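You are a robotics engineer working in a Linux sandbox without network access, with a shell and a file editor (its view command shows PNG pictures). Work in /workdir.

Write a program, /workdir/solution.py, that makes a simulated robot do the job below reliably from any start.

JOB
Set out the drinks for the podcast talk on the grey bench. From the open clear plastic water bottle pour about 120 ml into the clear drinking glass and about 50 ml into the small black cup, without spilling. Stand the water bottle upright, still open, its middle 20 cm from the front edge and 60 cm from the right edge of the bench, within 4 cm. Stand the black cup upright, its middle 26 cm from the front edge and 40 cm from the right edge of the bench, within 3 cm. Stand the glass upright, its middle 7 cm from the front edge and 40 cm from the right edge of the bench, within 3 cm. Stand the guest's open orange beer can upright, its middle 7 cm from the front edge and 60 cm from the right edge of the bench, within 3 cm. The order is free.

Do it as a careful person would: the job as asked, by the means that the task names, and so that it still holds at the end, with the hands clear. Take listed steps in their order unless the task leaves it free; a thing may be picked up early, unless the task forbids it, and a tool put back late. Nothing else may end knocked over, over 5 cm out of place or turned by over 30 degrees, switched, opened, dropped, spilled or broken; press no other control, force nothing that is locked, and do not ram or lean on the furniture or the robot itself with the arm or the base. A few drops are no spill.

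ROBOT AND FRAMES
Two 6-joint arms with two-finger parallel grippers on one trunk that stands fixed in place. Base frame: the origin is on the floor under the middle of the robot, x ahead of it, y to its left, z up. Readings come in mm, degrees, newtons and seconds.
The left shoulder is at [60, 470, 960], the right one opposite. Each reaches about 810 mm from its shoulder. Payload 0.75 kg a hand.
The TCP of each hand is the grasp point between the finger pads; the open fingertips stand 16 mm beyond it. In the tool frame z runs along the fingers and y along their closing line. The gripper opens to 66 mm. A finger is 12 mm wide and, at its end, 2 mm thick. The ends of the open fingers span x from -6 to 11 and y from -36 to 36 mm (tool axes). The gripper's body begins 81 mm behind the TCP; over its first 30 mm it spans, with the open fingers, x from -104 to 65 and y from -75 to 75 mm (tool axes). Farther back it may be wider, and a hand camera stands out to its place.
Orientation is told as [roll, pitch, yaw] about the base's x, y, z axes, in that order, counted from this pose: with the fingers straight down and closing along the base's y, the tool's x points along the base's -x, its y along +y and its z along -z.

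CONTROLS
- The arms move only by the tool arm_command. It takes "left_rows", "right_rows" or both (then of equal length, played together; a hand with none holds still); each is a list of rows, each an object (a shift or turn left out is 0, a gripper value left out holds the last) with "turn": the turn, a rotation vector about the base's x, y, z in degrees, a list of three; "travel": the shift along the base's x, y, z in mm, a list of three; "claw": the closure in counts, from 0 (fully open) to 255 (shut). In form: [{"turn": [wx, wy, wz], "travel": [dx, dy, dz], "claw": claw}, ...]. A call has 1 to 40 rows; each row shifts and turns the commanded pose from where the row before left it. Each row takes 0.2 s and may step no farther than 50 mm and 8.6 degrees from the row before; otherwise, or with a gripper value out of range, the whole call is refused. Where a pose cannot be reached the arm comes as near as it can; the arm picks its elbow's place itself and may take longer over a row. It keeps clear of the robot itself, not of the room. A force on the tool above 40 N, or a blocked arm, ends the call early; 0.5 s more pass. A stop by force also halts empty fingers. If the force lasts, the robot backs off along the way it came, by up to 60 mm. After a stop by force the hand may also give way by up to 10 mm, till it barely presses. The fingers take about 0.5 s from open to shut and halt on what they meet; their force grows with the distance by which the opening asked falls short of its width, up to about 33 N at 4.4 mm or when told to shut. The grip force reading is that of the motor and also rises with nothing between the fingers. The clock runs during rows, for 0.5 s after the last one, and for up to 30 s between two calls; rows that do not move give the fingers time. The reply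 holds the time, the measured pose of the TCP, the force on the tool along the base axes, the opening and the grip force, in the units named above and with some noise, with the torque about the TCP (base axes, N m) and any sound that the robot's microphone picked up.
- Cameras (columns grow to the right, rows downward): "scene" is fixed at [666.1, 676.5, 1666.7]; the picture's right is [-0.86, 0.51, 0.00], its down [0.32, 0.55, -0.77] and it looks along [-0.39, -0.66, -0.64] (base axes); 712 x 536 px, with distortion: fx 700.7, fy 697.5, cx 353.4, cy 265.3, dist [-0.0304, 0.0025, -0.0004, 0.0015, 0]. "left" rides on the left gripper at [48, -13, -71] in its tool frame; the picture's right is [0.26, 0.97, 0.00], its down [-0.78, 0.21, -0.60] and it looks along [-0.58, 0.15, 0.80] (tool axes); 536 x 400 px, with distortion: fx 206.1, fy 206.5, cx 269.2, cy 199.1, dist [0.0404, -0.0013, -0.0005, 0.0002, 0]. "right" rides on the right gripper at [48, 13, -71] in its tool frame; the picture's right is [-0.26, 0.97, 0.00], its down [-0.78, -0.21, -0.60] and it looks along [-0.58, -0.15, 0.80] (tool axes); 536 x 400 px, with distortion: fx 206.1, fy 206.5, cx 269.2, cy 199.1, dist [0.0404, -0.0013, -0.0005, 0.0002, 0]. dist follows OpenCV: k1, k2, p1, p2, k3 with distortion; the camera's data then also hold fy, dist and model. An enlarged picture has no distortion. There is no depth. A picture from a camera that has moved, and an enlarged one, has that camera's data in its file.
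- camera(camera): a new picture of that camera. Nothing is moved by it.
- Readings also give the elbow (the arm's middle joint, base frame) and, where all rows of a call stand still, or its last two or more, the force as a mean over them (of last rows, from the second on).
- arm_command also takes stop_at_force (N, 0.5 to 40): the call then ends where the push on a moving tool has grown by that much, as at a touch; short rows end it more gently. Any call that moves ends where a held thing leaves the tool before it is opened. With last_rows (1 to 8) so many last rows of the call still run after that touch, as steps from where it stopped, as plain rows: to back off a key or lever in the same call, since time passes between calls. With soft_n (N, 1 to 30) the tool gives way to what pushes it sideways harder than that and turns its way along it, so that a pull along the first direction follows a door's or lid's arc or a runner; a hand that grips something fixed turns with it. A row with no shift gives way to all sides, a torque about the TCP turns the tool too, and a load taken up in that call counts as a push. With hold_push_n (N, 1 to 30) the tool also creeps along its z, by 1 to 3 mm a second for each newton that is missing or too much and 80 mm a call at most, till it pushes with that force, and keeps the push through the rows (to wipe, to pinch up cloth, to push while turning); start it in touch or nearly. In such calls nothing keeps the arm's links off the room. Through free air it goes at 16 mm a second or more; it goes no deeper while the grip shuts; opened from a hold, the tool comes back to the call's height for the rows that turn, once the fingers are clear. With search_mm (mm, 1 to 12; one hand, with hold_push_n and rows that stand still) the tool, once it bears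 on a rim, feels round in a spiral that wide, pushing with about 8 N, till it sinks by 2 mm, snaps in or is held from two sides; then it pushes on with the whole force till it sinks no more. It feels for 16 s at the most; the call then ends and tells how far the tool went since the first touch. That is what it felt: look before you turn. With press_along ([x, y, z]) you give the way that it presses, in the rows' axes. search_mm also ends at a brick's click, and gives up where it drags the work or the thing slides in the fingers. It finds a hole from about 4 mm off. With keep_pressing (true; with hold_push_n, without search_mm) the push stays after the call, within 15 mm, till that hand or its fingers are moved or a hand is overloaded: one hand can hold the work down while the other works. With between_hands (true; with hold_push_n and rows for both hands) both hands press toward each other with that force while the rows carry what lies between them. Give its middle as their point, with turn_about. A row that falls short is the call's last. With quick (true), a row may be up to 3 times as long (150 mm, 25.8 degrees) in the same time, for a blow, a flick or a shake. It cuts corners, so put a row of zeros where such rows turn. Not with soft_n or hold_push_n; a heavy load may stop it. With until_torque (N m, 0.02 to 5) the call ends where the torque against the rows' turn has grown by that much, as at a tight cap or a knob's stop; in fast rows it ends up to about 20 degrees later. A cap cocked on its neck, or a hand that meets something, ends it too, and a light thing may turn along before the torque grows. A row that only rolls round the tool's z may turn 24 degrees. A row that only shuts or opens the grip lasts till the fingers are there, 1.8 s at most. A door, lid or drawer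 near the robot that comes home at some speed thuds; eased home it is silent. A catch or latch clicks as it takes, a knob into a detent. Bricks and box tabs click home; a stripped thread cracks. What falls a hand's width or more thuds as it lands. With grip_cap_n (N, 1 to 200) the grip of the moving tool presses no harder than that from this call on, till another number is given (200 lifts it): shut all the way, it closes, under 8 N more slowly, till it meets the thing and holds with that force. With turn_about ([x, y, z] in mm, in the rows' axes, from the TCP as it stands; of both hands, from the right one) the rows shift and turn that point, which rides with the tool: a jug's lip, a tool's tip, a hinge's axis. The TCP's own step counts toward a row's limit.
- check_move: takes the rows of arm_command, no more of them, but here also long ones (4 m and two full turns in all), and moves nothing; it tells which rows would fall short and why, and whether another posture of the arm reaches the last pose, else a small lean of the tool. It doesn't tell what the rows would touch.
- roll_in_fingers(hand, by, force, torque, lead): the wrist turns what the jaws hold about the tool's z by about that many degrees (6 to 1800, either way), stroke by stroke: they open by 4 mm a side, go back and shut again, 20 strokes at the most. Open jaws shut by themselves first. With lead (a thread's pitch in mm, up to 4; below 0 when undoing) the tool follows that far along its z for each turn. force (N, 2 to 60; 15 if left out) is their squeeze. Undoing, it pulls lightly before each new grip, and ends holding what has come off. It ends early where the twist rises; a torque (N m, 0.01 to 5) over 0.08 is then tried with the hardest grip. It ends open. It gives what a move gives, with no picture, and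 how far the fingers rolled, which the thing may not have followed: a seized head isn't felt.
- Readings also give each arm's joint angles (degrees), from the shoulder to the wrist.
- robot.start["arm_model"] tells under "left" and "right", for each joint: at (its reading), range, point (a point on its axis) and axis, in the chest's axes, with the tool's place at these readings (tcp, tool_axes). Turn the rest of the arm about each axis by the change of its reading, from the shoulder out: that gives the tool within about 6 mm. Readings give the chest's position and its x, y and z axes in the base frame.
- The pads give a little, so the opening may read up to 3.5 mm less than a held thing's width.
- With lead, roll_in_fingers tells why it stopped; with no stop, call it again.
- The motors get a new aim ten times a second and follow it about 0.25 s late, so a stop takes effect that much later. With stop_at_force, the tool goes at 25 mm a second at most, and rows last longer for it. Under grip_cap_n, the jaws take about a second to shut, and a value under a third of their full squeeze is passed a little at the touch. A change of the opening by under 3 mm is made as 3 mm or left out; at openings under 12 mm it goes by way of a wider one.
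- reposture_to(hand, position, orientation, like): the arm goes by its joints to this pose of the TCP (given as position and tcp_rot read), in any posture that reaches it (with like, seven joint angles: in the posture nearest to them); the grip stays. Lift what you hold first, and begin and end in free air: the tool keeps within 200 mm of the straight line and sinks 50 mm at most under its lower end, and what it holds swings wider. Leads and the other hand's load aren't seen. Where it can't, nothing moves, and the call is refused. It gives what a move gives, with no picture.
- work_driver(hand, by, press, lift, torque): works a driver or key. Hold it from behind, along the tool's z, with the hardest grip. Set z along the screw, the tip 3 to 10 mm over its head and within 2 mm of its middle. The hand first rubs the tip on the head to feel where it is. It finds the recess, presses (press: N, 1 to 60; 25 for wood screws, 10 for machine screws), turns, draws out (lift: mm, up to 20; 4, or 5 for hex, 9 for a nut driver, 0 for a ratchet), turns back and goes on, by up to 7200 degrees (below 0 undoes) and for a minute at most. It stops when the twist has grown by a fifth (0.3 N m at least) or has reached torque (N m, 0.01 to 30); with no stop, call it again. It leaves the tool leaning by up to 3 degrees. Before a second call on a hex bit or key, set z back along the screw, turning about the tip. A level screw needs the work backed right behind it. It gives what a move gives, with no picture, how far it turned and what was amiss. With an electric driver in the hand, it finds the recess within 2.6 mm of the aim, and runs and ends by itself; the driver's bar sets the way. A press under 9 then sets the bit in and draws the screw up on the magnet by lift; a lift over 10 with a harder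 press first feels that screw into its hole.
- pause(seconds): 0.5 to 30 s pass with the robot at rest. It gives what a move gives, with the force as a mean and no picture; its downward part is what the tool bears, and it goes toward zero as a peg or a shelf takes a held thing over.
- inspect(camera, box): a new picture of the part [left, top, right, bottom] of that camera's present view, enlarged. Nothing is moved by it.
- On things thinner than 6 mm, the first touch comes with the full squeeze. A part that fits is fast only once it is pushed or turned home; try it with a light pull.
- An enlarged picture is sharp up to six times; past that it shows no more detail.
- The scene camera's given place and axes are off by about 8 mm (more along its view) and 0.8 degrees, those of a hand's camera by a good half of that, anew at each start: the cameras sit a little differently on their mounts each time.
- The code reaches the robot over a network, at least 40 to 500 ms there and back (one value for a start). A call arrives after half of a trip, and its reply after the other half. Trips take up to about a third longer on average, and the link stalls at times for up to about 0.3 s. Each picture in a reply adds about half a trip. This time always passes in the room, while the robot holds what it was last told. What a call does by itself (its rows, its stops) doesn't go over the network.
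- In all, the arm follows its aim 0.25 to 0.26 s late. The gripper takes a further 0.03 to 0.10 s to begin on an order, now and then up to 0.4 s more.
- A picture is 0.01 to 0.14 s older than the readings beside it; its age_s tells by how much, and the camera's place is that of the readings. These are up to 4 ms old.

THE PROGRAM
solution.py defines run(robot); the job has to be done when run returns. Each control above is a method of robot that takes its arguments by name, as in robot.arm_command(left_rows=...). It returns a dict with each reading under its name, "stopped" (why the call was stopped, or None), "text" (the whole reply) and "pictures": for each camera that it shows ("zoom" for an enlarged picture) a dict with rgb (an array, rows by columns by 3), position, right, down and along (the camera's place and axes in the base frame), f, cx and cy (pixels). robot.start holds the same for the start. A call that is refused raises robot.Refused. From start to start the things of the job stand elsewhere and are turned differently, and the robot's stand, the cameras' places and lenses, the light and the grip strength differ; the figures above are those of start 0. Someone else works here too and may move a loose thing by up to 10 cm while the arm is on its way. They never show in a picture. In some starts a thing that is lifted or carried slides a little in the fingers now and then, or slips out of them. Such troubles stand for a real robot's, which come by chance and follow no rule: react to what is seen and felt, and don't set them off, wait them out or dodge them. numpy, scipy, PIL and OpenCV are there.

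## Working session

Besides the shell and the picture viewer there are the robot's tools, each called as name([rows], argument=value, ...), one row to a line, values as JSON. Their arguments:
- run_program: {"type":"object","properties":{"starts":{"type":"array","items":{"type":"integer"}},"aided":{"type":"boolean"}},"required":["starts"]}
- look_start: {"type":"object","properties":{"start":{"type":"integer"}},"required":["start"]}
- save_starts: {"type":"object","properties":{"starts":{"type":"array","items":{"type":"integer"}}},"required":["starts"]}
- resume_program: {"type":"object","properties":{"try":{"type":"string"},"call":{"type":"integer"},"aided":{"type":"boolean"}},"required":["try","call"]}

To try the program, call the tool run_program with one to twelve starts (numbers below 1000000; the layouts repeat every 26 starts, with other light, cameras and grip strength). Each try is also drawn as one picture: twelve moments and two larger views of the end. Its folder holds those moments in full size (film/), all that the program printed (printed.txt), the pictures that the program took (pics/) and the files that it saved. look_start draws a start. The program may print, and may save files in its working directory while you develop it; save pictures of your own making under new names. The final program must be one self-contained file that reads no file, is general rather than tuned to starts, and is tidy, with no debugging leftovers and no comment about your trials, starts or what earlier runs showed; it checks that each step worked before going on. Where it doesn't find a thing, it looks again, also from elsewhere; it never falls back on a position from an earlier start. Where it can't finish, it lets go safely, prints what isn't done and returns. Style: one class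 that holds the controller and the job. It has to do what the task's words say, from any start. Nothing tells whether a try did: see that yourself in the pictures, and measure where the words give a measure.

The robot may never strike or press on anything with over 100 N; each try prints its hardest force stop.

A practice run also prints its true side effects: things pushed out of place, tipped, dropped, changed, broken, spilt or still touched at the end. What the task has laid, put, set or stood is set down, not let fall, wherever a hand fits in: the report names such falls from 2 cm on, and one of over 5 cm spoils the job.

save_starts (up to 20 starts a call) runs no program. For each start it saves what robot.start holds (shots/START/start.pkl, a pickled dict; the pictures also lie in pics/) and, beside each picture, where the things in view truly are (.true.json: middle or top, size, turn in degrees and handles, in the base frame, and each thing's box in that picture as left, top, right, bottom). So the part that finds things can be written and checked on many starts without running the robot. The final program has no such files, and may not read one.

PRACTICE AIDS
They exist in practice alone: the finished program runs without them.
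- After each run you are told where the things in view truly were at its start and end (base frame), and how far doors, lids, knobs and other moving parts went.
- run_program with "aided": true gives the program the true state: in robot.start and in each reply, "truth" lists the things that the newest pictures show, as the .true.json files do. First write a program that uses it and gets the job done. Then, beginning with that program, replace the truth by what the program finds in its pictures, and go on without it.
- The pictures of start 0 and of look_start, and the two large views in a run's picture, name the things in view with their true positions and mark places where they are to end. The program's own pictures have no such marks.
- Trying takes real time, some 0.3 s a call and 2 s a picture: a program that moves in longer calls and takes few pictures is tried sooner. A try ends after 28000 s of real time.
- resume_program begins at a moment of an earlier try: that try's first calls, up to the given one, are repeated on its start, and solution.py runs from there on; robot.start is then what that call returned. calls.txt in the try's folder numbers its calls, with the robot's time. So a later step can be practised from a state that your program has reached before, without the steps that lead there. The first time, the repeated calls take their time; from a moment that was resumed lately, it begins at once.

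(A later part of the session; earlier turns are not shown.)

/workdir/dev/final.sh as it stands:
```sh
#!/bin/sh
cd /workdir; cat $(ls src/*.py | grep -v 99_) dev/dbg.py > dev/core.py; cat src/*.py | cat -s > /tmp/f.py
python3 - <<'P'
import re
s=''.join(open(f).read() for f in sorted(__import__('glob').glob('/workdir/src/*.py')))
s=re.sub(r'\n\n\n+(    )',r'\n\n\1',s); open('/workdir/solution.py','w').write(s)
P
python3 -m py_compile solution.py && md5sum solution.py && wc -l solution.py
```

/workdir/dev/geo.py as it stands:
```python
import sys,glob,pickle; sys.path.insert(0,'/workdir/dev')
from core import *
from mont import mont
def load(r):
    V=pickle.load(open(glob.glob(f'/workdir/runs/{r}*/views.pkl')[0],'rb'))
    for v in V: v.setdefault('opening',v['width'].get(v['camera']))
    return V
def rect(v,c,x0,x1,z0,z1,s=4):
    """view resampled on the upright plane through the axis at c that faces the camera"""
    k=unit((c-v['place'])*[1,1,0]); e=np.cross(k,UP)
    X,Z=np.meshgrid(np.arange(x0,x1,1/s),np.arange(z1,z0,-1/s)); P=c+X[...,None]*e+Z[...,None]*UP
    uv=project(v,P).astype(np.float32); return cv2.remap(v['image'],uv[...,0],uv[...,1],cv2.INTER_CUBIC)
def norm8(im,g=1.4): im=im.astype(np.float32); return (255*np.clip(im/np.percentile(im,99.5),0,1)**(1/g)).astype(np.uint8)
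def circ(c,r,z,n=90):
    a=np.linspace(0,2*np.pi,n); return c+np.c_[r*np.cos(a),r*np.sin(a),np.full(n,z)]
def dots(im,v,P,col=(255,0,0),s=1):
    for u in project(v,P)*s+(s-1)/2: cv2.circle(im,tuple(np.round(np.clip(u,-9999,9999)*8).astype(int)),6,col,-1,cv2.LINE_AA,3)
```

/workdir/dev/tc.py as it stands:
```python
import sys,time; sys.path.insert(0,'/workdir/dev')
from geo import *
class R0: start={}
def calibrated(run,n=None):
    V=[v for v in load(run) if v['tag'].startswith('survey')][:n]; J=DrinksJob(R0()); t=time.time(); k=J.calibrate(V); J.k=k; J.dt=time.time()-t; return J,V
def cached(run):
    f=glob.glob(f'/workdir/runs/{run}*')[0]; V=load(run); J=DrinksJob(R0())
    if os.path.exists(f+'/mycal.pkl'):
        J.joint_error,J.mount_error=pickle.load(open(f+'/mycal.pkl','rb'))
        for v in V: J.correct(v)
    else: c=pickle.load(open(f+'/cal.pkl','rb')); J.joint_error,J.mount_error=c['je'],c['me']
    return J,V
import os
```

```bash
cd /workdir; python3 dev/tq.py 'range(26)' > /tmp/real.txt; grep -c "FAIL\|NOROUTE\|HIGH" /tmp/real.txt; grep "bot.*bot" /tmp/real.txt | cut -c1-200; python3 -c "print([(s,s%26) for s in (5042,5070,5089,5100)])"
```

```text
0
0 [ 290. -600.] | cup r d60 s-1 0 q82 >0 q79 | gla r d60 s+1 0 q65 >0 q65 | bot r d10 s+0 -15 q55 >-55 q55 | bot r d10 s+0 -15 q91 [g 35/70 v259/20] [c -10/70 v259/42] >-15 q82 | can l d45 s+0 0 q134 
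4 [ 290. -600.] | cup r d60 s-1 0 q105 >[150 490]0 q89 | gla r d60 s-1 0 q57 >0 q57 | cup r d60 s+1 -50 q66 >0 q66 | bot l d10 s+0 15 q67 >46 q67 | bot r d10 s+0 -15 q89 [g 35/70 v259/20] [c -10/70 v2
7 [ 340. -650.] | cup r d60 s-1 0 q107 >[150 490]0 q87 | gla r d60 s-1 0 q62 >0 q62 | cup r d60 s+1 -10 q84 >0 q71 | bot r d10 s+0 -15 q73 >-41 q73 | bot r d10 s+0 -15 q90 [g 35/70 v259/20] [c -10/70 
8 [ 290. -600.] | cup r d60 s-1 0 q104 >20 q72 | gla r d60 s-1 0 q95 >0 q95 | bot r d3 s+0 15 q79 >-15 q79 | bot r d10 s+0 -15 q92 [g 35/70 v259/20] [c -10/70 v259/42] >-15 q84 | can l d45 s+0 0 q117 
10 [ 290. -600.] | cup r d60 s-1 0 q103 >[150 490]0 q89 | gla r d50 s-1 0 q60 >0 q60 | cup r d60 s+1 -40 q73 >0 q70 | bot r d10 s+0 25 q67 >47 q67 | bot r d10 s+0 -15 q88 [g 35/70 v259/20] [c -10/70 v
19 [ 340. -650.] | cup r d60 s-1 0 q115 >[ 60 535]0 q97 | gla r d60 s-1 0 q76 >0 q76 | cup r d60 s+1 0 q96 >0 q68 | bot r d10 s+0 -25 q61 >-51 q61 | bot r d10 s+0 -15 q89 [g 35/70 v259/20] [c -10/70 v
23 [ 290. -600.] | cup r d60 s-1 0 q119 >0 q79 | gla r d60 s-1 0 q55 >0 q55 | bot r d10 s+0 -15 q75 >-39 q75 | bot r d10 s+0 -15 q92 [g 35/70 v259/20] [c -10/70 v259/42] >-15 q82 | can l d45 s+0 0 q12
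24 [ 290. -600.] | gla r d60 s-1 0 q65 >0 q65 | cup r d60 s+1 -50 q84 >0 q69 | bot r d10 s+0 15 q56 >54 q56 | bot r d10 s+0 -25 q86 [g 35/70 v259/20] [c -10/70 v259/42] >-15 q79 | can l d45 s+0 0 q109
25 [ 290. -600.] | gla r d60 s-1 0 q66 >0 q66 | cup r d60 s+1 0 q99 >0 q75 | bot r d10 s+0 15 q71 >43 q71 | bot r d10 s+0 -15 q90 [g 35/70 v259/20] [c -10/70 v299/42] >-15 q84 | can l d45 s+0 0 q99 >0
[(5042, 24), (5070, 0), (5089, 19), (5100, 4)]
```

run_program(starts=[5042,5070,5089,5100], aided=true)

```text
start 5042: the program ran to its end; ended at 263 s after 193 calls; force stops 0; side effects: water bottle is still touched; picture: runs/053_start5042/film.png
truly, at the start (base frame, mm): water bottle middle [574.0, 52.0, 1021.0], turned -153.0 degrees; glass middle [538.0, -137.0, 961.0], turned -165.0 degrees; mixing cup middle [379.0, -120.0, 940.0], turned 64.0 degrees; open beer can middle [369.0, 106.0, 972.0], turned 115.0 degrees; green spray bottle trigger middle [678.0, 524.0, 1105.0], turned to -0.0 degrees (shut 0.0, open 20.0); green spray bottle middle [648.0, 513.0, 1032.0], turned -160.0 degrees; hair dryer middle [667.0, 318.0, 942.0], turned -90.0 degrees; face towel middle [521.0, -426.0, 918.0], its own corners [[366.0, -267.0, 918.0], [363.0, -570.0, 921.0], [667.0, -578.0, 918.0], [669.0, -276.0, 918.0]], 100% lying open
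truly, at the end (base frame, mm): water bottle middle [467.0, -267.0, 1050.0], turned -67.0 degrees; glass middle [360.0, -197.0, 961.0], turned -159.0 degrees; mixing cup middle [548.0, -197.0, 940.0], turned 50.0 degrees; open beer can middle [369.0, 106.0, 972.0], turned 115.0 degrees; face towel middle [521.0, -426.0, 918.0], its own corners [[366.0, -267.0, 918.0], [363.0, -570.0, 921.0], [667.0, -578.0, 918.0], [669.0, -276.0, 918.0]], 100% lying open; stock cabinet top drawer middle [541.0, -295.0, 765.0], slid to 0.0 (shut 0.0, open 430.0); towel warmer door middle [741.0, -395.0, 1062.0], turned to -0.0 degrees (shut 0.0, open 88.0); UV steriliser power key middle [748.0, -105.0, 943.0], slid to -0.0 (shut 0.0, open 2.0); lid middle [550.0, 130.0, 921.0], turned -90.0 degrees; towel warmer power key middle [748.0, -525.0, 943.0], slid to -0.0 (shut 0.0, open 2.0); UV steriliser door middle [741.0, 15.0, 1046.0], turned to -0.0 degrees (shut 0.0, open 88.0); towel warmer middle [860.0, -395.0, 1035.0], turned -90.0 degrees
truly, parts that move: green spray bottle trigger turns from 0 (shut) to 20 (open) degrees: -0 at the start, -0 to -0 on the way, -0 at the end; towel warmer door turns from 0 (shut) to 88 (open) degrees: -0 at the start, -0 to -0 on the way, -0 at the end; stock cabinet top drawer slides from 0 (shut) to 430 (open) mm: 0 at the start, 0 to 0 on the way, 0 at the end; UV steriliser power key slides from 0 (shut) to 2 (open) mm: -0 at the start, -0 to -0 on the way, -0 at the end; UV steriliser door turns from 0 (shut) to 88 (open) degrees: -0 at the start, -0 to -0 on the way, -0 at the end; towel warmer power key slides from 0 (shut) to 2 (open) mm: -0 at the start, -0 to -0 on the way, -0 at the end; hair dryer switch slides from 0 (shut)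 to 12 (open) mm: 0 at the start, 0 to 0 on the way, 0 at the end; stock cabinet second drawer slides from 0 (shut) to 430 (open) mm: 0 at the start, 0 to 0 on the way, 0 at the end

start 5070: the program ran to its end; ended at 245 s after 175 calls; force stops 0; side effects: water bottle is still touched; picture: runs/053_start5070/film.png
truly, at the start (base frame, mm): water bottle middle [572.0, 53.0, 1021.0], turned 87.0 degrees; glass middle [508.0, -100.0, 961.0], turned 32.0 degrees; mixing cup middle [386.0, -22.0, 940.0], turned -100.0 degrees; open beer can middle [335.0, 279.0, 972.0], turned -174.0 degrees; face towel middle [521.0, -426.0, 918.0], its own corners [[366.0, -267.0, 918.0], [363.0, -570.0, 921.0], [667.0, -578.0, 918.0], [669.0, -276.0, 918.0]], 100% lying open; green spray bottle trigger middle [678.0, 524.0, 1105.0], turned to -0.0 degrees (shut 0.0, open 20.0); green spray bottle middle [647.0, 513.0, 1032.0], turned -160.0 degrees; hair dryer middle [667.0, 318.0, 942.0], turned -90.0 degrees
truly, at the end (base frame, mm): water bottle middle [469.0, -271.0, 1054.0], turned 92.0 degrees; glass middle [363.0, -201.0, 961.0], turned 43.0 degrees; mixing cup middle [552.0, -200.0, 940.0], turned -121.0 degrees; open beer can middle [335.0, 279.0, 972.0], turned -174.0 degrees; face towel middle [521.0, -426.0, 918.0], its own corners [[366.0, -267.0, 918.0], [363.0, -570.0, 921.0], [667.0, -578.0, 918.0], [669.0, -276.0, 918.0]], 100% lying open; stock cabinet top drawer middle [541.0, -295.0, 765.0], slid to 0.0 (shut 0.0, open 430.0); towel warmer door middle [742.0, -395.0, 1062.0], turned to -0.0 degrees (shut 0.0, open 88.0); UV steriliser power key middle [748.0, -105.0, 943.0], slid to -0.0 (shut 0.0, open 2.0); lid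 middle [550.0, 130.0, 921.0], turned -90.0 degrees; towel warmer power key middle [748.0, -525.0, 943.0], slid to -0.0 (shut 0.0, open 2.0); UV steriliser door middle [741.0, 15.0, 1046.0], turned to -0.0 degrees (shut 0.0, open 88.0); towel warmer middle [860.0, -395.0, 1035.0], turned -90.0 degrees
truly, parts that move: green spray bottle trigger turns from 0 (shut) to 20 (open) degrees: -0 at the start, -0 to -0 on the way, -0 at the end; towel warmer door turns from 0 (shut) to 88 (open) degrees: -0 at the start, -0 to -0 on the way, -0 at the end; stock cabinet top drawer slides from 0 (shut) to 430 (open) mm: 0 at the start, 0 to 0 on the way, 0 at the end; UV steriliser power key slides from 0 (shut) to 2 (open) mm: -0 at the start, -0 to -0 on the way, -0 at the end; UV steriliser door turns from 0 (shut) to 88 (open) degrees: -0 at the start, -0 to -0 on the way, -0 at the end; towel warmer power key slides from 0 (shut) to 2 (open) mm: -0 at the start, -0 to -0 on the way, -0 at the end; hair dryer switch slides from 0 (shut) to 12 (open) mm: 0 at the start, 0 to 0 on the way, 0 at the end; stock cabinet second drawer slides from 0 (shut) to 430 (open) mm: 0 at the start, 0 to 0 on the way, 0 at the end

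start 5089: the program ran to its end; ended at 277 s after 190 calls; force stops 0; side effects: water bottle is still touched; picture: runs/053_start5089/film.png
truly, at the start (base frame, mm): water bottle middle [659.0, -101.0, 1021.0], turned -133.0 degrees; glass middle [543.0, -219.0, 961.0], turned -34.0 degrees; mixing cup middle [418.0, -259.0, 940.0], turned -101.0 degrees; open beer can middle [395.0, 130.0, 972.0], turned -19.0 degrees; green spray bottle middle [697.0, 463.0, 1032.0], turned -160.0 degrees; green spray bottle trigger middle [728.0, 474.0, 1105.0], turned to -0.0 degrees (shut 0.0, open 20.0)
truly, at the end (base frame, mm): water bottle middle [509.0, -340.0, 1050.0], turned -107.0 degrees; glass middle [417.0, -251.0, 961.0], turned -22.0 degrees; mixing cup middle [598.0, -251.0, 940.0], turned -108.0 degrees; open beer can middle [395.0, 130.0, 972.0], turned -19.0 degrees; face towel middle [571.0, -476.0, 918.0], its own corners [[416.0, -317.0, 918.0], [413.0, -620.0, 921.0], [717.0, -628.0, 918.0], [719.0, -326.0, 918.0]], 100% lying open; towel warmer door middle [792.0, -445.0, 1062.0], turned to -0.0 degrees (shut 0.0, open 88.0); lid middle [600.0, 80.0, 921.0], turned -90.0 degrees; UV steriliser power key middle [798.0, -155.0, 943.0], slid to -0.0 (shut 0.0, open 2.0); UV steriliser door middle [791.0, -35.0, 1046.0], turned to -0.0 degrees (shut 0.0, open 88.0); towel warmer middle [910.0, -445.0, 1035.0], turned -90.0 degrees
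truly, parts that move: green spray bottle trigger turns from 0 (shut) to 20 (open) degrees: -0 at the start, -0 to -0 on the way, -0 at the end; towel warmer door turns from 0 (shut) to 88 (open) degrees: -0 at the start, -0 to -0 on the way, -0 at the end; UV steriliser door turns from 0 (shut) to 88 (open) degrees: -0 at the start, -0 to -0 on the way, -0 at the end; UV steriliser power key slides from 0 (shut) to 2 (open) mm: -0 at the start, -0 to -0 on the way, -0 at the end; hair dryer switch slides from 0 (shut) to 12 (open) mm: 0 at the start, 0 to 0 on the way, 0 at the end; stock cabinet top drawer slides from 0 (shut) to 430 (open) mm: 0 at the start, 0 to 0 on the way, 0 at the end; stock cabinet second drawer slides from 0 (shut) to 430 (open) mm: 0 at the start, 0 to 0 on the way, 0 at the end

start 5100: the program ran to its end; ended at 412 s after 242 calls; force stops 0; side effects: water bottle is still touched; picture: runs/053_start5100/film.png
truly, at the start (base frame, mm): water bottle middle [622.0, 48.0, 1021.0], turned -151.0 degrees; glass middle [569.0, -159.0, 961.0], turned 9.0 degrees; mixing cup middle [402.0, -166.0, 940.0], turned 85.0 degrees; open beer can middle [408.0, 256.0, 972.0], turned 44.0 degrees; green spray bottle trigger middle [678.0, 524.0, 1105.0], turned to -0.0 degrees (shut 0.0, open 20.0); green spray bottle middle [648.0, 513.0, 1032.0], turned -160.0 degrees; hair dryer middle [667.0, 318.0, 942.0], turned -90.0 degrees; face towel middle [521.0, -426.0, 918.0], its own corners [[366.0, -267.0, 918.0], [363.0, -570.0, 921.0], [667.0, -578.0, 918.0], [669.0, -276.0, 918.0]], 100% lying open
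truly, at the end (base frame, mm): water bottle middle [465.0, -269.0, 1047.0], turned -92.0 degrees; glass middle [362.0, -197.0, 961.0], turned 20.0 degrees; mixing cup middle [550.0, -203.0, 940.0], turned 48.0 degrees; open beer can middle [408.0, 256.0, 972.0], turned 44.0 degrees; face towel middle [521.0, -426.0, 918.0], its own corners [[366.0, -267.0, 918.0], [363.0, -570.0, 921.0], [667.0, -578.0, 918.0], [669.0, -276.0, 918.0]], 100% lying open; towel warmer door middle [741.0, -395.0, 1062.0], turned to -0.0 degrees (shut 0.0, open 88.0); UV steriliser power key middle [748.0, -105.0, 943.0], slid to -0.0 (shut 0.0, open 2.0); lid middle [550.0, 130.0, 921.0], turned -90.0 degrees; UV steriliser door middle [741.0, 15.0, 1046.0], turned to -0.0 degrees (shut 0.0, open 88.0); towel warmer middle [860.0, -395.0, 1035.0], turned -90.0 degrees
truly, parts that move: green spray bottle trigger turns from 0 (shut) to 20 (open) degrees: -0 at the start, -0 to -0 on the way, -0 at the end; towel warmer door turns from 0 (shut) to 88 (open) degrees: -0 at the start, -0 to -0 on the way, -0 at the end; UV steriliser power key slides from 0 (shut) to 2 (open) mm: -0 at the start, -0 to -0 on the way, -0 at the end; UV steriliser door turns from 0 (shut) to 88 (open) degrees: -0 at the start, -0 to -0 on the way, -0 at the end; towel warmer power key slides from 0 (shut) to 2 (open) mm: -0 at the start, -0 to -0 on the way, -0 at the end; hair dryer switch slides from 0 (shut) to 12 (open) mm: 0 at the start, 0 to 0 on the way, 0 at the end; stock cabinet top drawer slides from 0 (shut) to 430 (open) mm: 0 at the start, 0 to 0 on the way, 0 at the end; stock cabinet second drawer slides from 0 (shut) to 430 (open) mm: 0 at the start, 0 to 0 on the way, 0 at the end
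```

```bash
cd /workdir; for r in runs/053*; do echo $r; awk '/^PICK bottle/{n++} n==1' $r/log.txt | grep "SEND\|move\|grip\|truth\|PUT" | sed -n '/grip . 0/,/PUT/p' | cut -c1-150; done; grep "^PICK\|^PUT\|TEXT\|STOP\|^WATCH\|TRANSP" runs/053_start5100/log.txt | cut -c1-140
```

```text
runs/053_start5042
#151 grip r 0 -> 58.8 24.1 [ 571.4   51.6 1003.1]
   SEND 7 from [45.65, 61.47] cmd [-2.41, -8.43] got [-0.09, -7.31] F [-11.6, -9.0, -4.2]
#152 t202.2 move r 1 [ 572.2   50.8 1036.6] miss [7.5 5.7 8.2] [ 0.5 -0.7 -0. ] q [ 40.  46.  54. -90. -20.  87.] w 58.8 F15
   truth bottle [581.0, 57.0, 1063.0] tilt 1 yaw -153.0 [956.0, 1170.0]
   SEND 7 from [45.56, 54.16] cmd [-2.08, 1.54] got [0.04, 1.15] F [-0.5, 1.0, -2.2]
   SEND 1 from [45.6, 55.31] cmd [-2.1, -0.4] got [0.0, -0.0] F [-16.6, -11.1, -7.5]
#156 t207.5 move r 1 [ 490.2   -0.7 1031.7] miss [2.7 1.7 1.3] [ 0.2  0.7 -0.1] q [ 30.  46.  55. -98. -70.  83.] w 58.8 F21
   truth bottle [495.0, 2.0, 1052.0] tilt 1 yaw -111.0 [945.0, 1159.0]
   SEND 6 from [45.6, 55.31] cmd [-2.09, 4.23] got [-0.01, 3.79] F [8.2, 3.4, -0.8]
#157 t209.3 move r 1 [ 491.8    1.2 1011.7] miss [-1.6 -1.3  2.6] [ 0.5 -0.  -0.3] q [ 31.  46.  59. -96. -69.  78.] w 58.8 F8
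   SEND 6 from [45.59, 59.1] cmd [-2.08, 3.56] got [-0.09, 3.12] F [22.2, 11.9, 1.5]
#158 t211.1 move r 1 [491.8   1.2 996.7] miss [-4.6 -3.5  6.1] [ 1.4  0.4 -0.6] q [ 30.  46.  62. -94. -69.  75.] w 58.8 F25
   SEND 3 from [45.5, 62.22] cmd [-1.99, 0.44] got [-0.01, -0.01] F [-5.8, -3.3, -1.1]
#159 grip r 66 -> 65.9 0.0 [ 487.3   -2.4 1003. ]
#160 t216.5 move r 1 [ 487.3   -2.4 1075. ] miss [ 0.3  0.3 -7.6] [-0.4  0.3  0. ] q [ 31.  42.  56. -98. -70.  86.] w 65.9 F9
#161 t218.6 move r 1 [ 507.   -99.  1074.8] miss [ 0.4  0.3 -2. ] [-0.2  0.3  0.1] q [ 20.  36.  65. -98. -80.  80.] w 65.9 F26
#162 t220.2 move r 1 [ 524.8 -185.9 1125. ] miss [ 0.2 -0.3  1.1] [ 0.1 -0.  -0. ] q [  10.   33.   61. -100.  -91.   86.] w 65.9 F9
PUT bottle [491.6   1.9 915. ]
runs/053_start5070
#135 grip r 0 -> 58.2 28.8 [568.7  53.2 999.4]
   SEND 7 from [45.66, 61.97] cmd [-2.02, -8.53] got [-0.13, -7.34] F [-1.4, -0.7, -2.2]
#136 t184.8 move r 1 [ 570.7   51.6 1034.1] miss [6.  7.4 9.7] [ 1.2 -0.6 -0.1] q [ 51.  46.  55.  88. -20. -84.] w 58.2 F2
   truth bottle [578.0, 60.0, 1065.0] tilt 2 yaw 87.0 [958.0, 1173.0]
   SEND 7 from [45.54, 54.63] cmd [-1.69, 0.64] got [0.01, 1.48] F [6.5, 11.4, -1.6]
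   SEND 2 from [45.55, 56.11] cmd [-1.72, -0.28] got [-0.06, 0.31] F [5.7, 12.2, -0.5]
#140 t190.8 move r 1 [ 487.    -1.  1030.7] miss [ 1.5  2.3 -0. ] [-0.2  0.4 -0. ] q [ 65.  45.  56.  97. -71. -81.] w 58.2 F13
   truth bottle [490.0, 4.0, 1053.0] tilt 1 yaw 49.0 [946.0, 1160.0]
   SEND 5 from [45.49, 56.42] cmd [-1.7, 3.54] got [0.13, 4.0] F [5.4, 11.7, -1.1]
#141 t192.5 move r 1 [ 487.9    1.  1010.7] miss [-1.8 -2.6  0.5] [-0.  -0.2  0.3] q [ 65.  46.  60.  95. -70. -76.] w 58.2 F12
   SEND 6 from [45.62, 60.42] cmd [-1.69, 2.42] got [-0.05, 2.67] F [7.7, 15.5, 0.0]
#142 t194.4 move r 1 [487.9   1.  995.7] miss [-3.  -7.2  4. ] [ 0.2 -0.7  0.1] q [ 65.  46.  63.  93. -70. -73.] w 58.2 F17
   SEND 3 from [45.57, 63.1] cmd [-1.65, -0.26] got [0.11, 0.06] F [5.9, 12.9, -0.6]
#143 grip r 66 -> 65.9 0.1 [484.9  -6.6 998.2]
#144 t198.9 move r 1 [ 484.9   -6.6 1070.2] miss [  0.2   0.5 -13.7] [-1.3  0.9 -0.1] q [ 65.  42.  57.  97. -71. -84.] w 65.9 F7
#145 t200.9 move r 1 [ 387.1    6.3 1069.2] miss [ 0.4  0.6 -3.6] [-0.4  0.6  0.3] q [ 75.  36.  66.  98. -81. -79.] w 65.9 F24
#146 t202.7 move r 1 [ 299.    17.9 1118.5] miss [-1.  0. -4.] [-0.4  0.2 -0.2] q [ 85.  34.  61. 100. -92. -85.] w 65.9 F6
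PUT bottle [488.9   0.  915. ]
runs/053_start5089
#148 grip r 0 -> 59.0 25.8 [ 653.3 -100.  1004. ]
   SEND 7 from [42.31, 67.84] cmd [-2.46, -8.02] got [-0.22, -6.9] F [-11.2, -10.8, -7.0]
#149 t212.3 move r 1 [ 651.9  -99.  1037.6] miss [7.5 7.9 3.3] [ 0.9 -0.   0.1] q [ 41.  42.  61.  88. -34. -80.] w 59.0 F17
   truth bottle [665.0, -92.0, 1058.0] tilt 1 yaw -132.0 [951.0, 1165.0]
   SEND 9 from [42.08, 60.94] cmd [-2.22, 1.02] got [0.6, 1.69] F [13.1, 19.2, -4.9]
   SEND 2 from [42.69, 62.63] cmd [-2.26, -3.44] got [-0.18, -2.1] F [-8.9, -13.3, -8.2]
#153 t218.9 move r 1 [ 534.   -51.2 1033.7] miss [ 4.7  6.5 -0.6] [ 0.3  0.1 -0.5] q [ 58.  43.  61.  97. -66. -81.] w 59.0 F17
   truth bottle [546.0, -46.0, 1051.0] tilt 2 yaw -149.0 [943.0, 1158.0]
   SEND 5 from [42.51, 60.53] cmd [-2.24, 3.43] got [0.06, 3.96] F [8.5, 16.3, -2.9]
#154 t220.7 move r 1 [ 538.6  -44.3 1013.7] miss [-1.8 -3.7  2.1] [-0.6 -0.8  0.5] q [ 58.  43.  64.  94. -65. -76.] w 59.0 F18
   SEND 6 from [42.57, 64.49] cmd [-2.23, 2.35] got [-0.04, 2.38] F [10.5, 17.3, -1.0]
#155 t222.6 move r 1 [538.6 -44.3 998.7] miss [-4.5 -7.   5.8] [-0.4 -0.8  0.4] q [ 58.  43.  67.  93. -65. -74.] w 59.0 F20
   SEND 3 from [42.53, 66.87] cmd [-2.19, -0.02] got [-0.03, 0.21] F [10.5, 17.0, -1.6]
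#156 grip r 66 -> 66.0 0.1 [ 533.8  -51.5 1004.2]
#157 t227.4 move r 1 [ 533.8  -51.5 1076.2] miss [-0.6 -0.5 -2.4] [-0.1  0.5 -0.1] q [ 58.  38.  61.  98. -66. -85.] w 66.0 F9
#158 t229.5 move r 1 [ 436.7  -36.1 1077.3] miss [0.7 0.5 1.1] [0.1 0.1 0.2] q [ 68.  31.  72.  98. -75. -79.] w 66.0 F22
#159 t231.4 move r 1 [ 349.3  -22.2 1128.6] miss [-0.1 -1.4 -2.7] [-0.3 -0.1 -0.1] q [ 79.  27.  70. 100. -87. -84.] w 66.0 F8
PUT bottle [539.6 -44.1 915. ]
runs/053_start5100
#167 grip l 0 -> 58.1 32.0 [ 622.1   50.1 1000. ]
   SEND 7 from [39.81, 73.09] cmd [-2.3, -8.44] got [-0.1, -6.98] F [-9.4, 6.9, -6.2]
#168 t274.9 move l 1 [ 623.2   51.1 1034.4] miss [10.2 -6.7  4.6] [-0.4 -0.7  0.1] q [-42.  40.  66. -74. -21.  70.] w 58.1 F13
   truth bottle [633.0, 41.0, 1060.0] tilt 1 yaw -150.0 [953.0, 1168.0]
   SEND 10 from [39.71, 66.12] cmd [-2.05, 0.03] got [0.27, 0.27] F [2.9, -3.6, -4.5]
   SEND 1 from [39.98, 66.38] cmd [-2.08, -1.62] got [-0.03, -1.03] F [-7.5, 11.9, -7.1]
#172 t282.2 move l 1 [ 493.2   -1.8 1026.8] miss [ 1.3 -3.4  4.8] [-0.2 -0.3  0. ] q [-63.  40.  65. -95. -60.  79.] w 58.1 F15
   truth bottle [494.0, -7.0, 1053.0] tilt 2 yaw -130.0 [945.0, 1161.0]
   SEND 7 from [39.95, 65.35] cmd [-2.06, 4.47] got [-0.04, 5.03] F [5.5, -15.3, -3.0]
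#173 t284.6 move l 1 [ 494.8   -5.5 1006.8] miss [-3.4  6.6  0.6] [-0.3 -0.4 -0.4] q [-63.  40.  70. -92. -59.  73.] w 58.1 F16
   SEND 6 from [39.92, 70.38] cmd [-2.05, 2.45] got [0.05, 1.98] F [11.1, -20.7, -0.9]
#174 t286.7 move l 1 [494.8  -5.5 991.8] miss [-6.4  9.5  8.2] [ 0.  -1.2 -0.3] q [-63.  40.  72. -90. -60.  70.] w 58.0 F23
   SEND 3 from [39.97, 72.36] cmd [-2.1, 0.47] got [-0.14, 0.34] F [6.2, -12.8, -1.7]
#175 grip l 66 -> 66.1 0.0 [487.9   5.  998. ]
#176 t292.0 move l 1 [ 487.9    5.  1070. ] miss [-1.1  1.  -7.3] [ 0.6  0.3 -0.2] q [-63.  35.  68. -96. -60.  82.] w 66.1 F8
#177 t294.4 move l 1 [ 389.9    7.6 1072.6] miss [-0.2 -0.2 -1.6] [-0.1  0.6  0.3] q [-74.  27.  80. -97. -70.  76.] w 66.1 F16
#178 t296.4 move l 1 [ 301.7    9.9 1125.3] miss [ 1.1  1.  -1.4] [ 0.8 -0.  -0.3] q [ -84.   21.   80. -100.  -81.   81.] w 66.1 F8
PUT bottle [495.7  -3.7 915. ]
PICK cup [  0.  -30.4  42. ] dip 60.0 az 41.07
WATCH 20 cup v 24 [-0.  -0.   1.8] err [ 4.6 -2.   1.8]
WATCH 11 cup v 25 [-0.1  0.2  3.6] err [ 4.5 -1.9  3.6]
PICKED True
TRANSPORTED True [ 444. -110.  915.]
PUT cup [ 443.2 -108.9  915. ]
PICK glass [  0.  -37.4  84. ] dip 60.0 az 31.13
WATCH 20 glass v 35 [-1.6 -1.9  3.6] err [ 4.2 -1.3  3.6]
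WATCH 11 glass v 36 [-0.   0.1  3.1] err [ 4.2 -1.2  3.1]
PICKED True
TRANSPORTED True [ 364. -200.  915.]
PUT glass [ 362.8 -200.1  915. ]
PICK cup [ 0.  30.4 42. ] dip 60.0 az -7.1
WATCH 20 cup v 46 [2.1 0.5 0.9] err [ 7.1 -1.2  0.9]
WATCH 11 cup v 47 None err None
PICKED False
PICK cup [  0.  -30.4  42. ] dip 60.0 az 74.51
WATCH 20 cup v 54 [-0.1 -0.8  2.1] err [ 5.  -2.   2.1]
WATCH 11 cup v 55 [0.2 0.4 4.1] err [ 5.2 -1.6  4.1]
PICKED True
TRANSPORTED True [ 554. -200.  915.]
PUT cup [ 554.9 -199.8  915. ]
PICK bottle [ 3.  0. 90.] dip 10.0 az -21.6
WATCH 20 bottle v 65 [-8.4  4.   4.1] err [-1.6  4.2  4.1]
WATCH 11 bottle v 66 [1.  0.4 3.7] err [-0.6  4.6  3.7]
PICKED True
TRANSPORTED True [494.   0. 915.]
PUT bottle [495.7  -3.7 915. ]
PICK bottle [ 3.  0. 90.] dip 10.0 az 32.37
WATCH 20 bottle v 79 [-2.9 -0.5  1.8] err [ 2.6 -1.8  1.8]
WATCH 11 bottle v 80 [1.4 0.8 1.6] err [ 4.  -1.   1.6]
PICKED True
TRANSPORTED True [ 471.1 -266.4  915. ]
TRANSPORTED True [494.   0. 915.]
PUT bottle [493.3   0.1 915. ]
PICK bottle [ 3.  0. 90.] dip 10.0 az 32.15
WATCH 20 bottle v 95 [-2.6  0.5  2.7] err [ 3.5 -1.9  2.7]
WATCH 11 bottle v 96 [0.6 0.7 1.7] err [ 4.1 -1.2  1.7]
PICKED True
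TRANSPORTED True [ 471.  -266.4  915. ]
```

```bash
cd /workdir; awk '/^PICK bottle/{n++} n>=1' runs/053_start5100/log.txt | grep "fit v\|^PICK\|LABEL\|truth" | cut -c1-170; sh dev/final.sh; cp solution.py /tmp/final_next.py; awk 'length>120' solution.py; python3 -m pyflakes solution.py 2>/dev/null
```

```text
PICK bottle [ 3.  0. 90.] dip 10.0 az -21.6
LABEL v 70 [1.4 0.  2.6] off [ 1.1 -2.4 84.8] err [-0.1  4.2  2.6]
PICKED True
   truth bottle [633.0, 41.0, 1060.0] tilt 1 yaw -150.0 [953.0, 1168.0]
   fit v 71 off [-1.2 -1.6 79.8] lean [0.  2.1 0. ] mid err [1.  5.  4.7] tilt 2.9 1
   fit v 72 off [-0.8 -1.9 79.8] lean [0.  2.1 0. ] mid err [0.9 3.9 5.1] tilt 1.0 2
   truth bottle [494.0, -7.0, 1053.0] tilt 2 yaw -130.0 [945.0, 1161.0]
   truth bottle [485.0, -1.0, 1021.0] tilt 0 yaw -137.0 [915.0, 1128.0]
PICK bottle [ 3.  0. 90.] dip 10.0 az 32.37
LABEL v 84 [2.2 1.5 3.4] off [ 0.2  0.4 86.7] err [ 4.8 -0.3  3.4]
PICKED True
   truth bottle [488.0, 1.0, 1025.0] tilt 4 yaw -137.0 [916.0, 1134.0]
   fit v 85 off [ -2.   -0.4 121.8] lean [0.  3.8 0. ] mid err [ 5.2 -0.1  3.3] tilt 4.6 4
   fit v 86 off [ -2.5   0.4 121.9] lean [0.  3.6 0. ] mid err [6.7 1.3 3.5] tilt 0.1 1
   truth bottle [466.0, -268.0, 1051.0] tilt 1 yaw -93.0 [944.0, 1158.0]
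   fit v 87 off [ -3.2   0.4 122.7] lean [0.  3.7 0. ] mid err [6.7 1.1 3. ] tilt 0.4 0
   fit v 88 off [ -2.2  -0.1 122.2] lean [0. 4. 0.] mid err [ 5.9 -0.8  3.6] tilt 0.4 1
   truth bottle [487.0, 0.0, 1051.0] tilt 1 yaw -137.0 [944.0, 1158.0]
   truth bottle [488.0, -1.0, 1021.0] tilt 0 yaw -137.0 [915.0, 1128.0]
PICK bottle [ 3.  0. 90.] dip 10.0 az 32.15
LABEL v 100 [0.9 1.3 3.7] off [-0.  -1.3 81.5] err [ 4.4 -0.6  3.7]
PICKED True
   truth bottle [490.0, 0.0, 1061.0] tilt 2 yaw -137.0 [954.0, 1169.0]
   fit v 101 off [-3.2 -0.7 76.7] lean [0.  1.9 0. ] mid err [5.9 0.6 6. ] tilt 2.7 2
   fit v 102 off [-4.6 -0.3 78.1] lean [0.  2.7 0. ] mid err [6.2 2.7 6.5] tilt 0.7 1
   truth bottle [465.0, -269.0, 1047.0] tilt 2 yaw -92.0 [939.0, 1155.0]
71f05b79fca9fe97bc8408634749a26f  solution.py
1313 solution.py
```

```bash
cd /workdir; md5sum solution.py
```

```text
71f05b79fca9fe97bc8408634749a26f  solution.py
```

run_program(starts=[6000,6007,6014,6021])

```text
start 6000: the program ran to its end; ended at 528 s after 346 calls; force stops 1, the hardest at 40 N; side effects: none; picture: runs/054_start6000/film.png
truly, at the start (base frame, mm): water bottle middle [468.0, -19.0, 1021.0], turned -144.0 degrees; glass middle [528.0, -240.0, 961.0], turned 117.0 degrees; mixing cup middle [309.0, -185.0, 940.0], turned -68.0 degrees; open beer can middle [279.0, 115.0, 972.0], turned 96.0 degrees; green spray bottle trigger middle [628.0, 474.0, 1105.0], turned to -0.0 degrees (shut 0.0, open 20.0); green spray bottle middle [598.0, 463.0, 1032.0], turned -160.0 degrees; foam windscreen middle [600.0, 745.0, 1126.0], turned -90.0 degrees; hair dryer middle [617.0, 268.0, 942.0], turned -90.0 degrees; cutting comb middle [615.0, 600.0, 917.0], turned 0.0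 degrees; desk microphone middle [600.0, 745.0, 1022.0], turned -90.0 degrees; neck brush middle [700.0, 525.0, 980.0], turned -90.0 degrees; face towel middle [471.0, -476.0, 918.0], its own corners [[316.0, -317.0, 918.0], [313.0, -620.0, 921.0], [617.0, -628.0, 918.0], [619.0, -326.0, 918.0]], 100% lying open; hair dryer switch middle [612.0, 227.0, 968.0], slid to 0.0 (shut 0.0, open 12.0)
truly, at the end (base frame, mm): water bottle middle [441.0, -52.0, 1021.0], turned -142.0 degrees; glass middle [316.0, -247.0, 961.0], turned 135.0 degrees; mixing cup middle [494.0, -246.0, 940.0], turned -103.0 degrees; open beer can middle [310.0, -53.0, 972.0], turned 90.0 degrees; lid middle [500.0, 80.0, 921.0], turned -90.0 degrees; face towel middle [471.0, -476.0, 918.0], its own corners [[316.0, -317.0, 918.0], [313.0, -620.0, 921.0], [617.0, -628.0, 918.0], [619.0, -326.0, 918.0]], 100% lying open
truly, parts that move: green spray bottle trigger turns from 0 (shut) to 20 (open) degrees: -0 at the start, -0 to -0 on the way, -0 at the end; hair dryer switch slides from 0 (shut) to 12 (open) mm: 0 at the start, 0 to 0 on the way, 0 at the end; towel warmer door turns from 0 (shut) to 88 (open) degrees: -0 at the start, -0 to -0 on the way, -0 at the end; towel warmer power key slides from 0 (shut) to 2 (open) mm: -0 at the start, -0 to -0 on the way, -0 at the end; UV steriliser power key slides from 0 (shut) to 2 (open) mm: -0 at the start, -0 to -0 on the way, -0 at the end; UV steriliser door turns from 0 (shut) to 88 (open) degrees: -0 at the start, -0 to -0 on the way, -0 at the end; stock cabinet top drawer slides from 0 (shut) to 430 (open) mm: 0 at the start, 0 to 0 on the way, 0 at the end; stock cabinet second drawer slides from 0 (shut) to 430 (open) mm: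 0 at the start, 0 to 0 on the way, 0 at the end
Done: 121 ml in the glass, 49 ml in the cup.

start 6007: the program ran to its end; ended at 498 s after 289 calls; force stops 0; side effects: none; picture: runs/054_start6007/film.png
truly, at the start (base frame, mm): water bottle middle [544.0, -47.0, 1021.0], turned -151.0 degrees; glass middle [606.0, -264.0, 961.0], turned -96.0 degrees; mixing cup middle [331.0, -169.0, 940.0], turned 69.0 degrees; work bench top [660.0, 200.0, 915.0], turned -90.0 degrees; open beer can middle [459.0, 155.0, 972.0], turned -23.0 degrees; green spray bottle trigger middle [678.0, 424.0, 1105.0], turned to -0.0 degrees (shut 0.0, open 20.0); green spray bottle middle [648.0, 413.0, 1032.0], turned -160.0 degrees; foam windscreen middle [650.0, 695.0, 1126.0], turned -90.0 degrees; desk microphone middle [650.0, 695.0, 1022.0], turned -90.0 degrees; cutting comb middle [665.0, 550.0, 917.0], turned 0.0 degrees
truly, at the end (base frame, mm): water bottle middle [491.0, -99.0, 1021.0], turned -151.0 degrees; glass middle [364.0, -302.0, 961.0], turned -79.0 degrees; mixing cup middle [552.0, -300.0, 940.0], turned 33.0 degrees; work bench top [660.0, 200.0, 915.0], turned -90.0 degrees; open beer can middle [361.0, -101.0, 972.0], turned -46.0 degrees; face towel middle [521.0, -526.0, 918.0], its own corners [[366.0, -367.0, 918.0], [363.0, -670.0, 921.0], [667.0, -678.0, 918.0], [669.0, -376.0, 918.0]], 100% lying open
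truly, parts that move: green spray bottle trigger turns from 0 (shut) to 20 (open) degrees: -0 at the start, -0 to -0 on the way, -0 at the end; towel warmer door turns from 0 (shut) to 88 (open) degrees: -0 at the start, -0 to -0 on the way, -0 at the end; UV steriliser door turns from 0 (shut) to 88 (open) degrees: -0 at the start, -0 to -0 on the way, -0 at the end; UV steriliser power key slides from 0 (shut) to 2 (open) mm: -0 at the start, -0 to -0 on the way, -0 at the end; hair dryer switch slides from 0 (shut) to 12 (open) mm: 0 at the start, 0 to 0 on the way, 0 at the end; stock cabinet top drawer slides from 0 (shut) to 430 (open) mm: 0 at the start, 0 to 0 on the way, 0 at the end; towel warmer power key slides from 0 (shut) to 2 (open) mm: -0 at the start, -0 to -0 on the way, -0 at the end; stock cabinet second drawer slides from 0 (shut) to 430 (open) mm: 0 at the start, 0 to 0 on the way, 0 at the end
Done: 122 ml in the glass, 48 ml in the cup.

start 6014: the program ran to its end; ended at 530 s after 332 calls; force stops 0; side effects: none; picture: runs/054_start6014/film.png
truly, at the start (base frame, mm): water bottle middle [601.0, -53.0, 1021.0], turned -42.0 degrees; glass middle [439.0, -184.0, 961.0], turned -141.0 degrees; mixing cup middle [315.0, -85.0, 940.0], turned 91.0 degrees; open beer can middle [380.0, 178.0, 972.0], turned 49.0 degrees; green spray bottle trigger middle [678.0, 524.0, 1105.0], turned to -0.0 degrees (shut 0.0, open 20.0); green spray bottle middle [648.0, 513.0, 1032.0], turned -160.0 degrees; hair dryer middle [667.0, 318.0, 942.0], turned -90.0 degrees; face towel middle [521.0, -426.0, 918.0], its own corners [[366.0, -267.0, 918.0], [363.0, -570.0, 921.0], [667.0, -578.0, 918.0], [669.0, -276.0,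 918.0]], 100% lying open
truly, at the end (base frame, mm): water bottle middle [488.0, 2.0, 1021.0], turned -62.0 degrees; glass middle [366.0, -195.0, 961.0], turned -137.0 degrees; mixing cup middle [554.0, -202.0, 940.0], turned 104.0 degrees; open beer can middle [358.0, -6.0, 972.0], turned 35.0 degrees; lid middle [550.0, 130.0, 921.0], turned -90.0 degrees; face towel middle [521.0, -426.0, 918.0], its own corners [[366.0, -267.0, 918.0], [363.0, -570.0, 921.0], [667.0, -578.0, 918.0], [669.0, -276.0, 918.0]], 100% lying open
truly, parts that move: green spray bottle trigger turns from 0 (shut) to 20 (open) degrees: -0 at the start, -0 to -0 on the way, -0 at the end; towel warmer door turns from 0 (shut) to 88 (open) degrees: -0 at the start, -0 to -0 on the way, -0 at the end; UV steriliser power key slides from 0 (shut) to 2 (open) mm: -0 at the start, -0 to -0 on the way, -0 at the end; UV steriliser door turns from 0 (shut) to 88 (open) degrees: -0 at the start, -0 to -0 on the way, -0 at the end; towel warmer power key slides from 0 (shut) to 2 (open) mm: -0 at the start, -0 to -0 on the way, -0 at the end; hair dryer switch slides from 0 (shut) to 12 (open) mm: 0 at the start, 0 to 0 on the way, 0 at the end; stock cabinet top drawer slides from 0 (shut) to 430 (open) mm: 0 at the start, 0 to 0 on the way, 0 at the end; stock cabinet second drawer slides from 0 (shut) to 430 (open) mm: 0 at the start, 0 to 0 on the way, 0 at the end
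Done: 119 ml in the glass, 47 ml in the cup.

start 6021: the program ran to its end; ended at 462 s after 306 calls; force stops 0; side effects: none; picture: runs/054_start6021/film.png
truly, at the start (base frame, mm): water bottle middle [556.0, -214.0, 1021.0], turned 42.0 degrees; glass middle [568.0, -346.0, 961.0], turned 156.0 degrees; mixing cup middle [386.0, -278.0, 940.0], turned -175.0 degrees; open beer can middle [472.0, 94.0, 972.0], turned 133.0 degrees; foam windscreen middle [650.0, 645.0, 1126.0], turned -90.0 degrees; green spray bottle trigger middle [678.0, 374.0, 1105.0], turned to -0.0 degrees (shut 0.0, open 20.0); green spray bottle middle [648.0, 363.0, 1032.0], turned -160.0 degrees; desk microphone middle [650.0, 645.0, 1022.0], turned -90.0 degrees; cutting comb middle [665.0, 500.0, 917.0], turned 0.0 degrees
truly, at the end (base frame, mm): water bottle middle [493.0, -150.0, 1021.0], turned 51.0 degrees; glass middle [366.0, -354.0, 961.0], turned 170.0 degrees; mixing cup middle [553.0, -347.0, 940.0], turned -158.0 degrees; open beer can middle [361.0, -156.0, 972.0], turned 100.0 degrees
truly, parts that move: green spray bottle trigger turns from 0 (shut) to 20 (open) degrees: -0 at the start, -0 to -0 on the way, -0 at the end; towel warmer door turns from 0 (shut) to 88 (open) degrees: -0 at the start, -0 to -0 on the way, -0 at the end; UV steriliser door turns from 0 (shut) to 88 (open) degrees: -0 at the start, -0 to -0 on the way, -0 at the end; UV steriliser power key slides from 0 (shut) to 2 (open) mm: -0 at the start, -0 to -0 on the way, -0 at the end; hair dryer switch slides from 0 (shut) to 12 (open) mm: 0 at the start, 0 to 0 on the way, 0 at the end; stock cabinet top drawer slides from 0 (shut) to 430 (open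) mm: 0 at the start, 0 to 0 on the way, 0 at the end; stock cabinet second drawer slides from 0 (shut) to 430 (open) mm: 0 at the start, 0 to 0 on the way, 0 at the end; towel warmer power key slides from 0 (shut) to 2 (open) mm: -0 at the start, -0 to -0 on the way, -0 at the end
Done: 115 ml in the glass, 49 ml in the cup.
```

```bash
cd /workdir; cat runs/054_start6000/printed.txt | head -20; grep -n -i "stop" runs/054_start6000/calls.txt | head; cat dev/lv3.py; python3 dev/lv3.py 054
```

```text
Done: 121 ml in the glass, 49 ml in the cup.
"""last gauge zoom of each vessel in clean runs, with the far water edge for the wanted amount +-20% drawn from a fresh fit"""
import sys,json,glob,importlib.util; import numpy as np,cv2
sys.path.insert(0,'/workdir/dev')
from geo import norm8,mont
spec=importlib.util.spec_from_file_location('S',glob.glob(f'/workdir/runs/{sys.argv[1]}*/solution.py')[0]); S=importlib.util.module_from_spec(spec); spec.loader.exec_module(S)
class R0: start={}
ims=[]
for f in sorted(glob.glob(f'/workdir/runs/{sys.argv[1]}*')):
    C=[l.split()[3] for l in open(f+'/calls.txt') if len(l.split())>3]; Z=sorted(glob.glob(f+'/pics/*_zoom.png'))
    I=[k for k,c in enumerate(C) if c=='inspect']; assert len(I)==len(Z),(len(I),len(Z))
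    G=[Z[j] for j,k in enumerate(I) if C[k-1]=='pause']; P=[np.array(json.load(open(g[:-3]+'json'))['position']) for g in G]
    last=[g for j,g in enumerate(G) if j==len(G)-1 or np.linalg.norm(P[j]-P[j+1])>20]
    for g in last:
        im=norm8(cv2.imread(g)[...,::-1],1.5)[...,::-1].copy(); cv2.putText(im,f.split('start')[1]+' '+g.split('/')[-1][:3],(4,16),0,.6,(0,255,255),2); ims.append(im)
mont(ims,'/workdir/dev/m.png',4)
```

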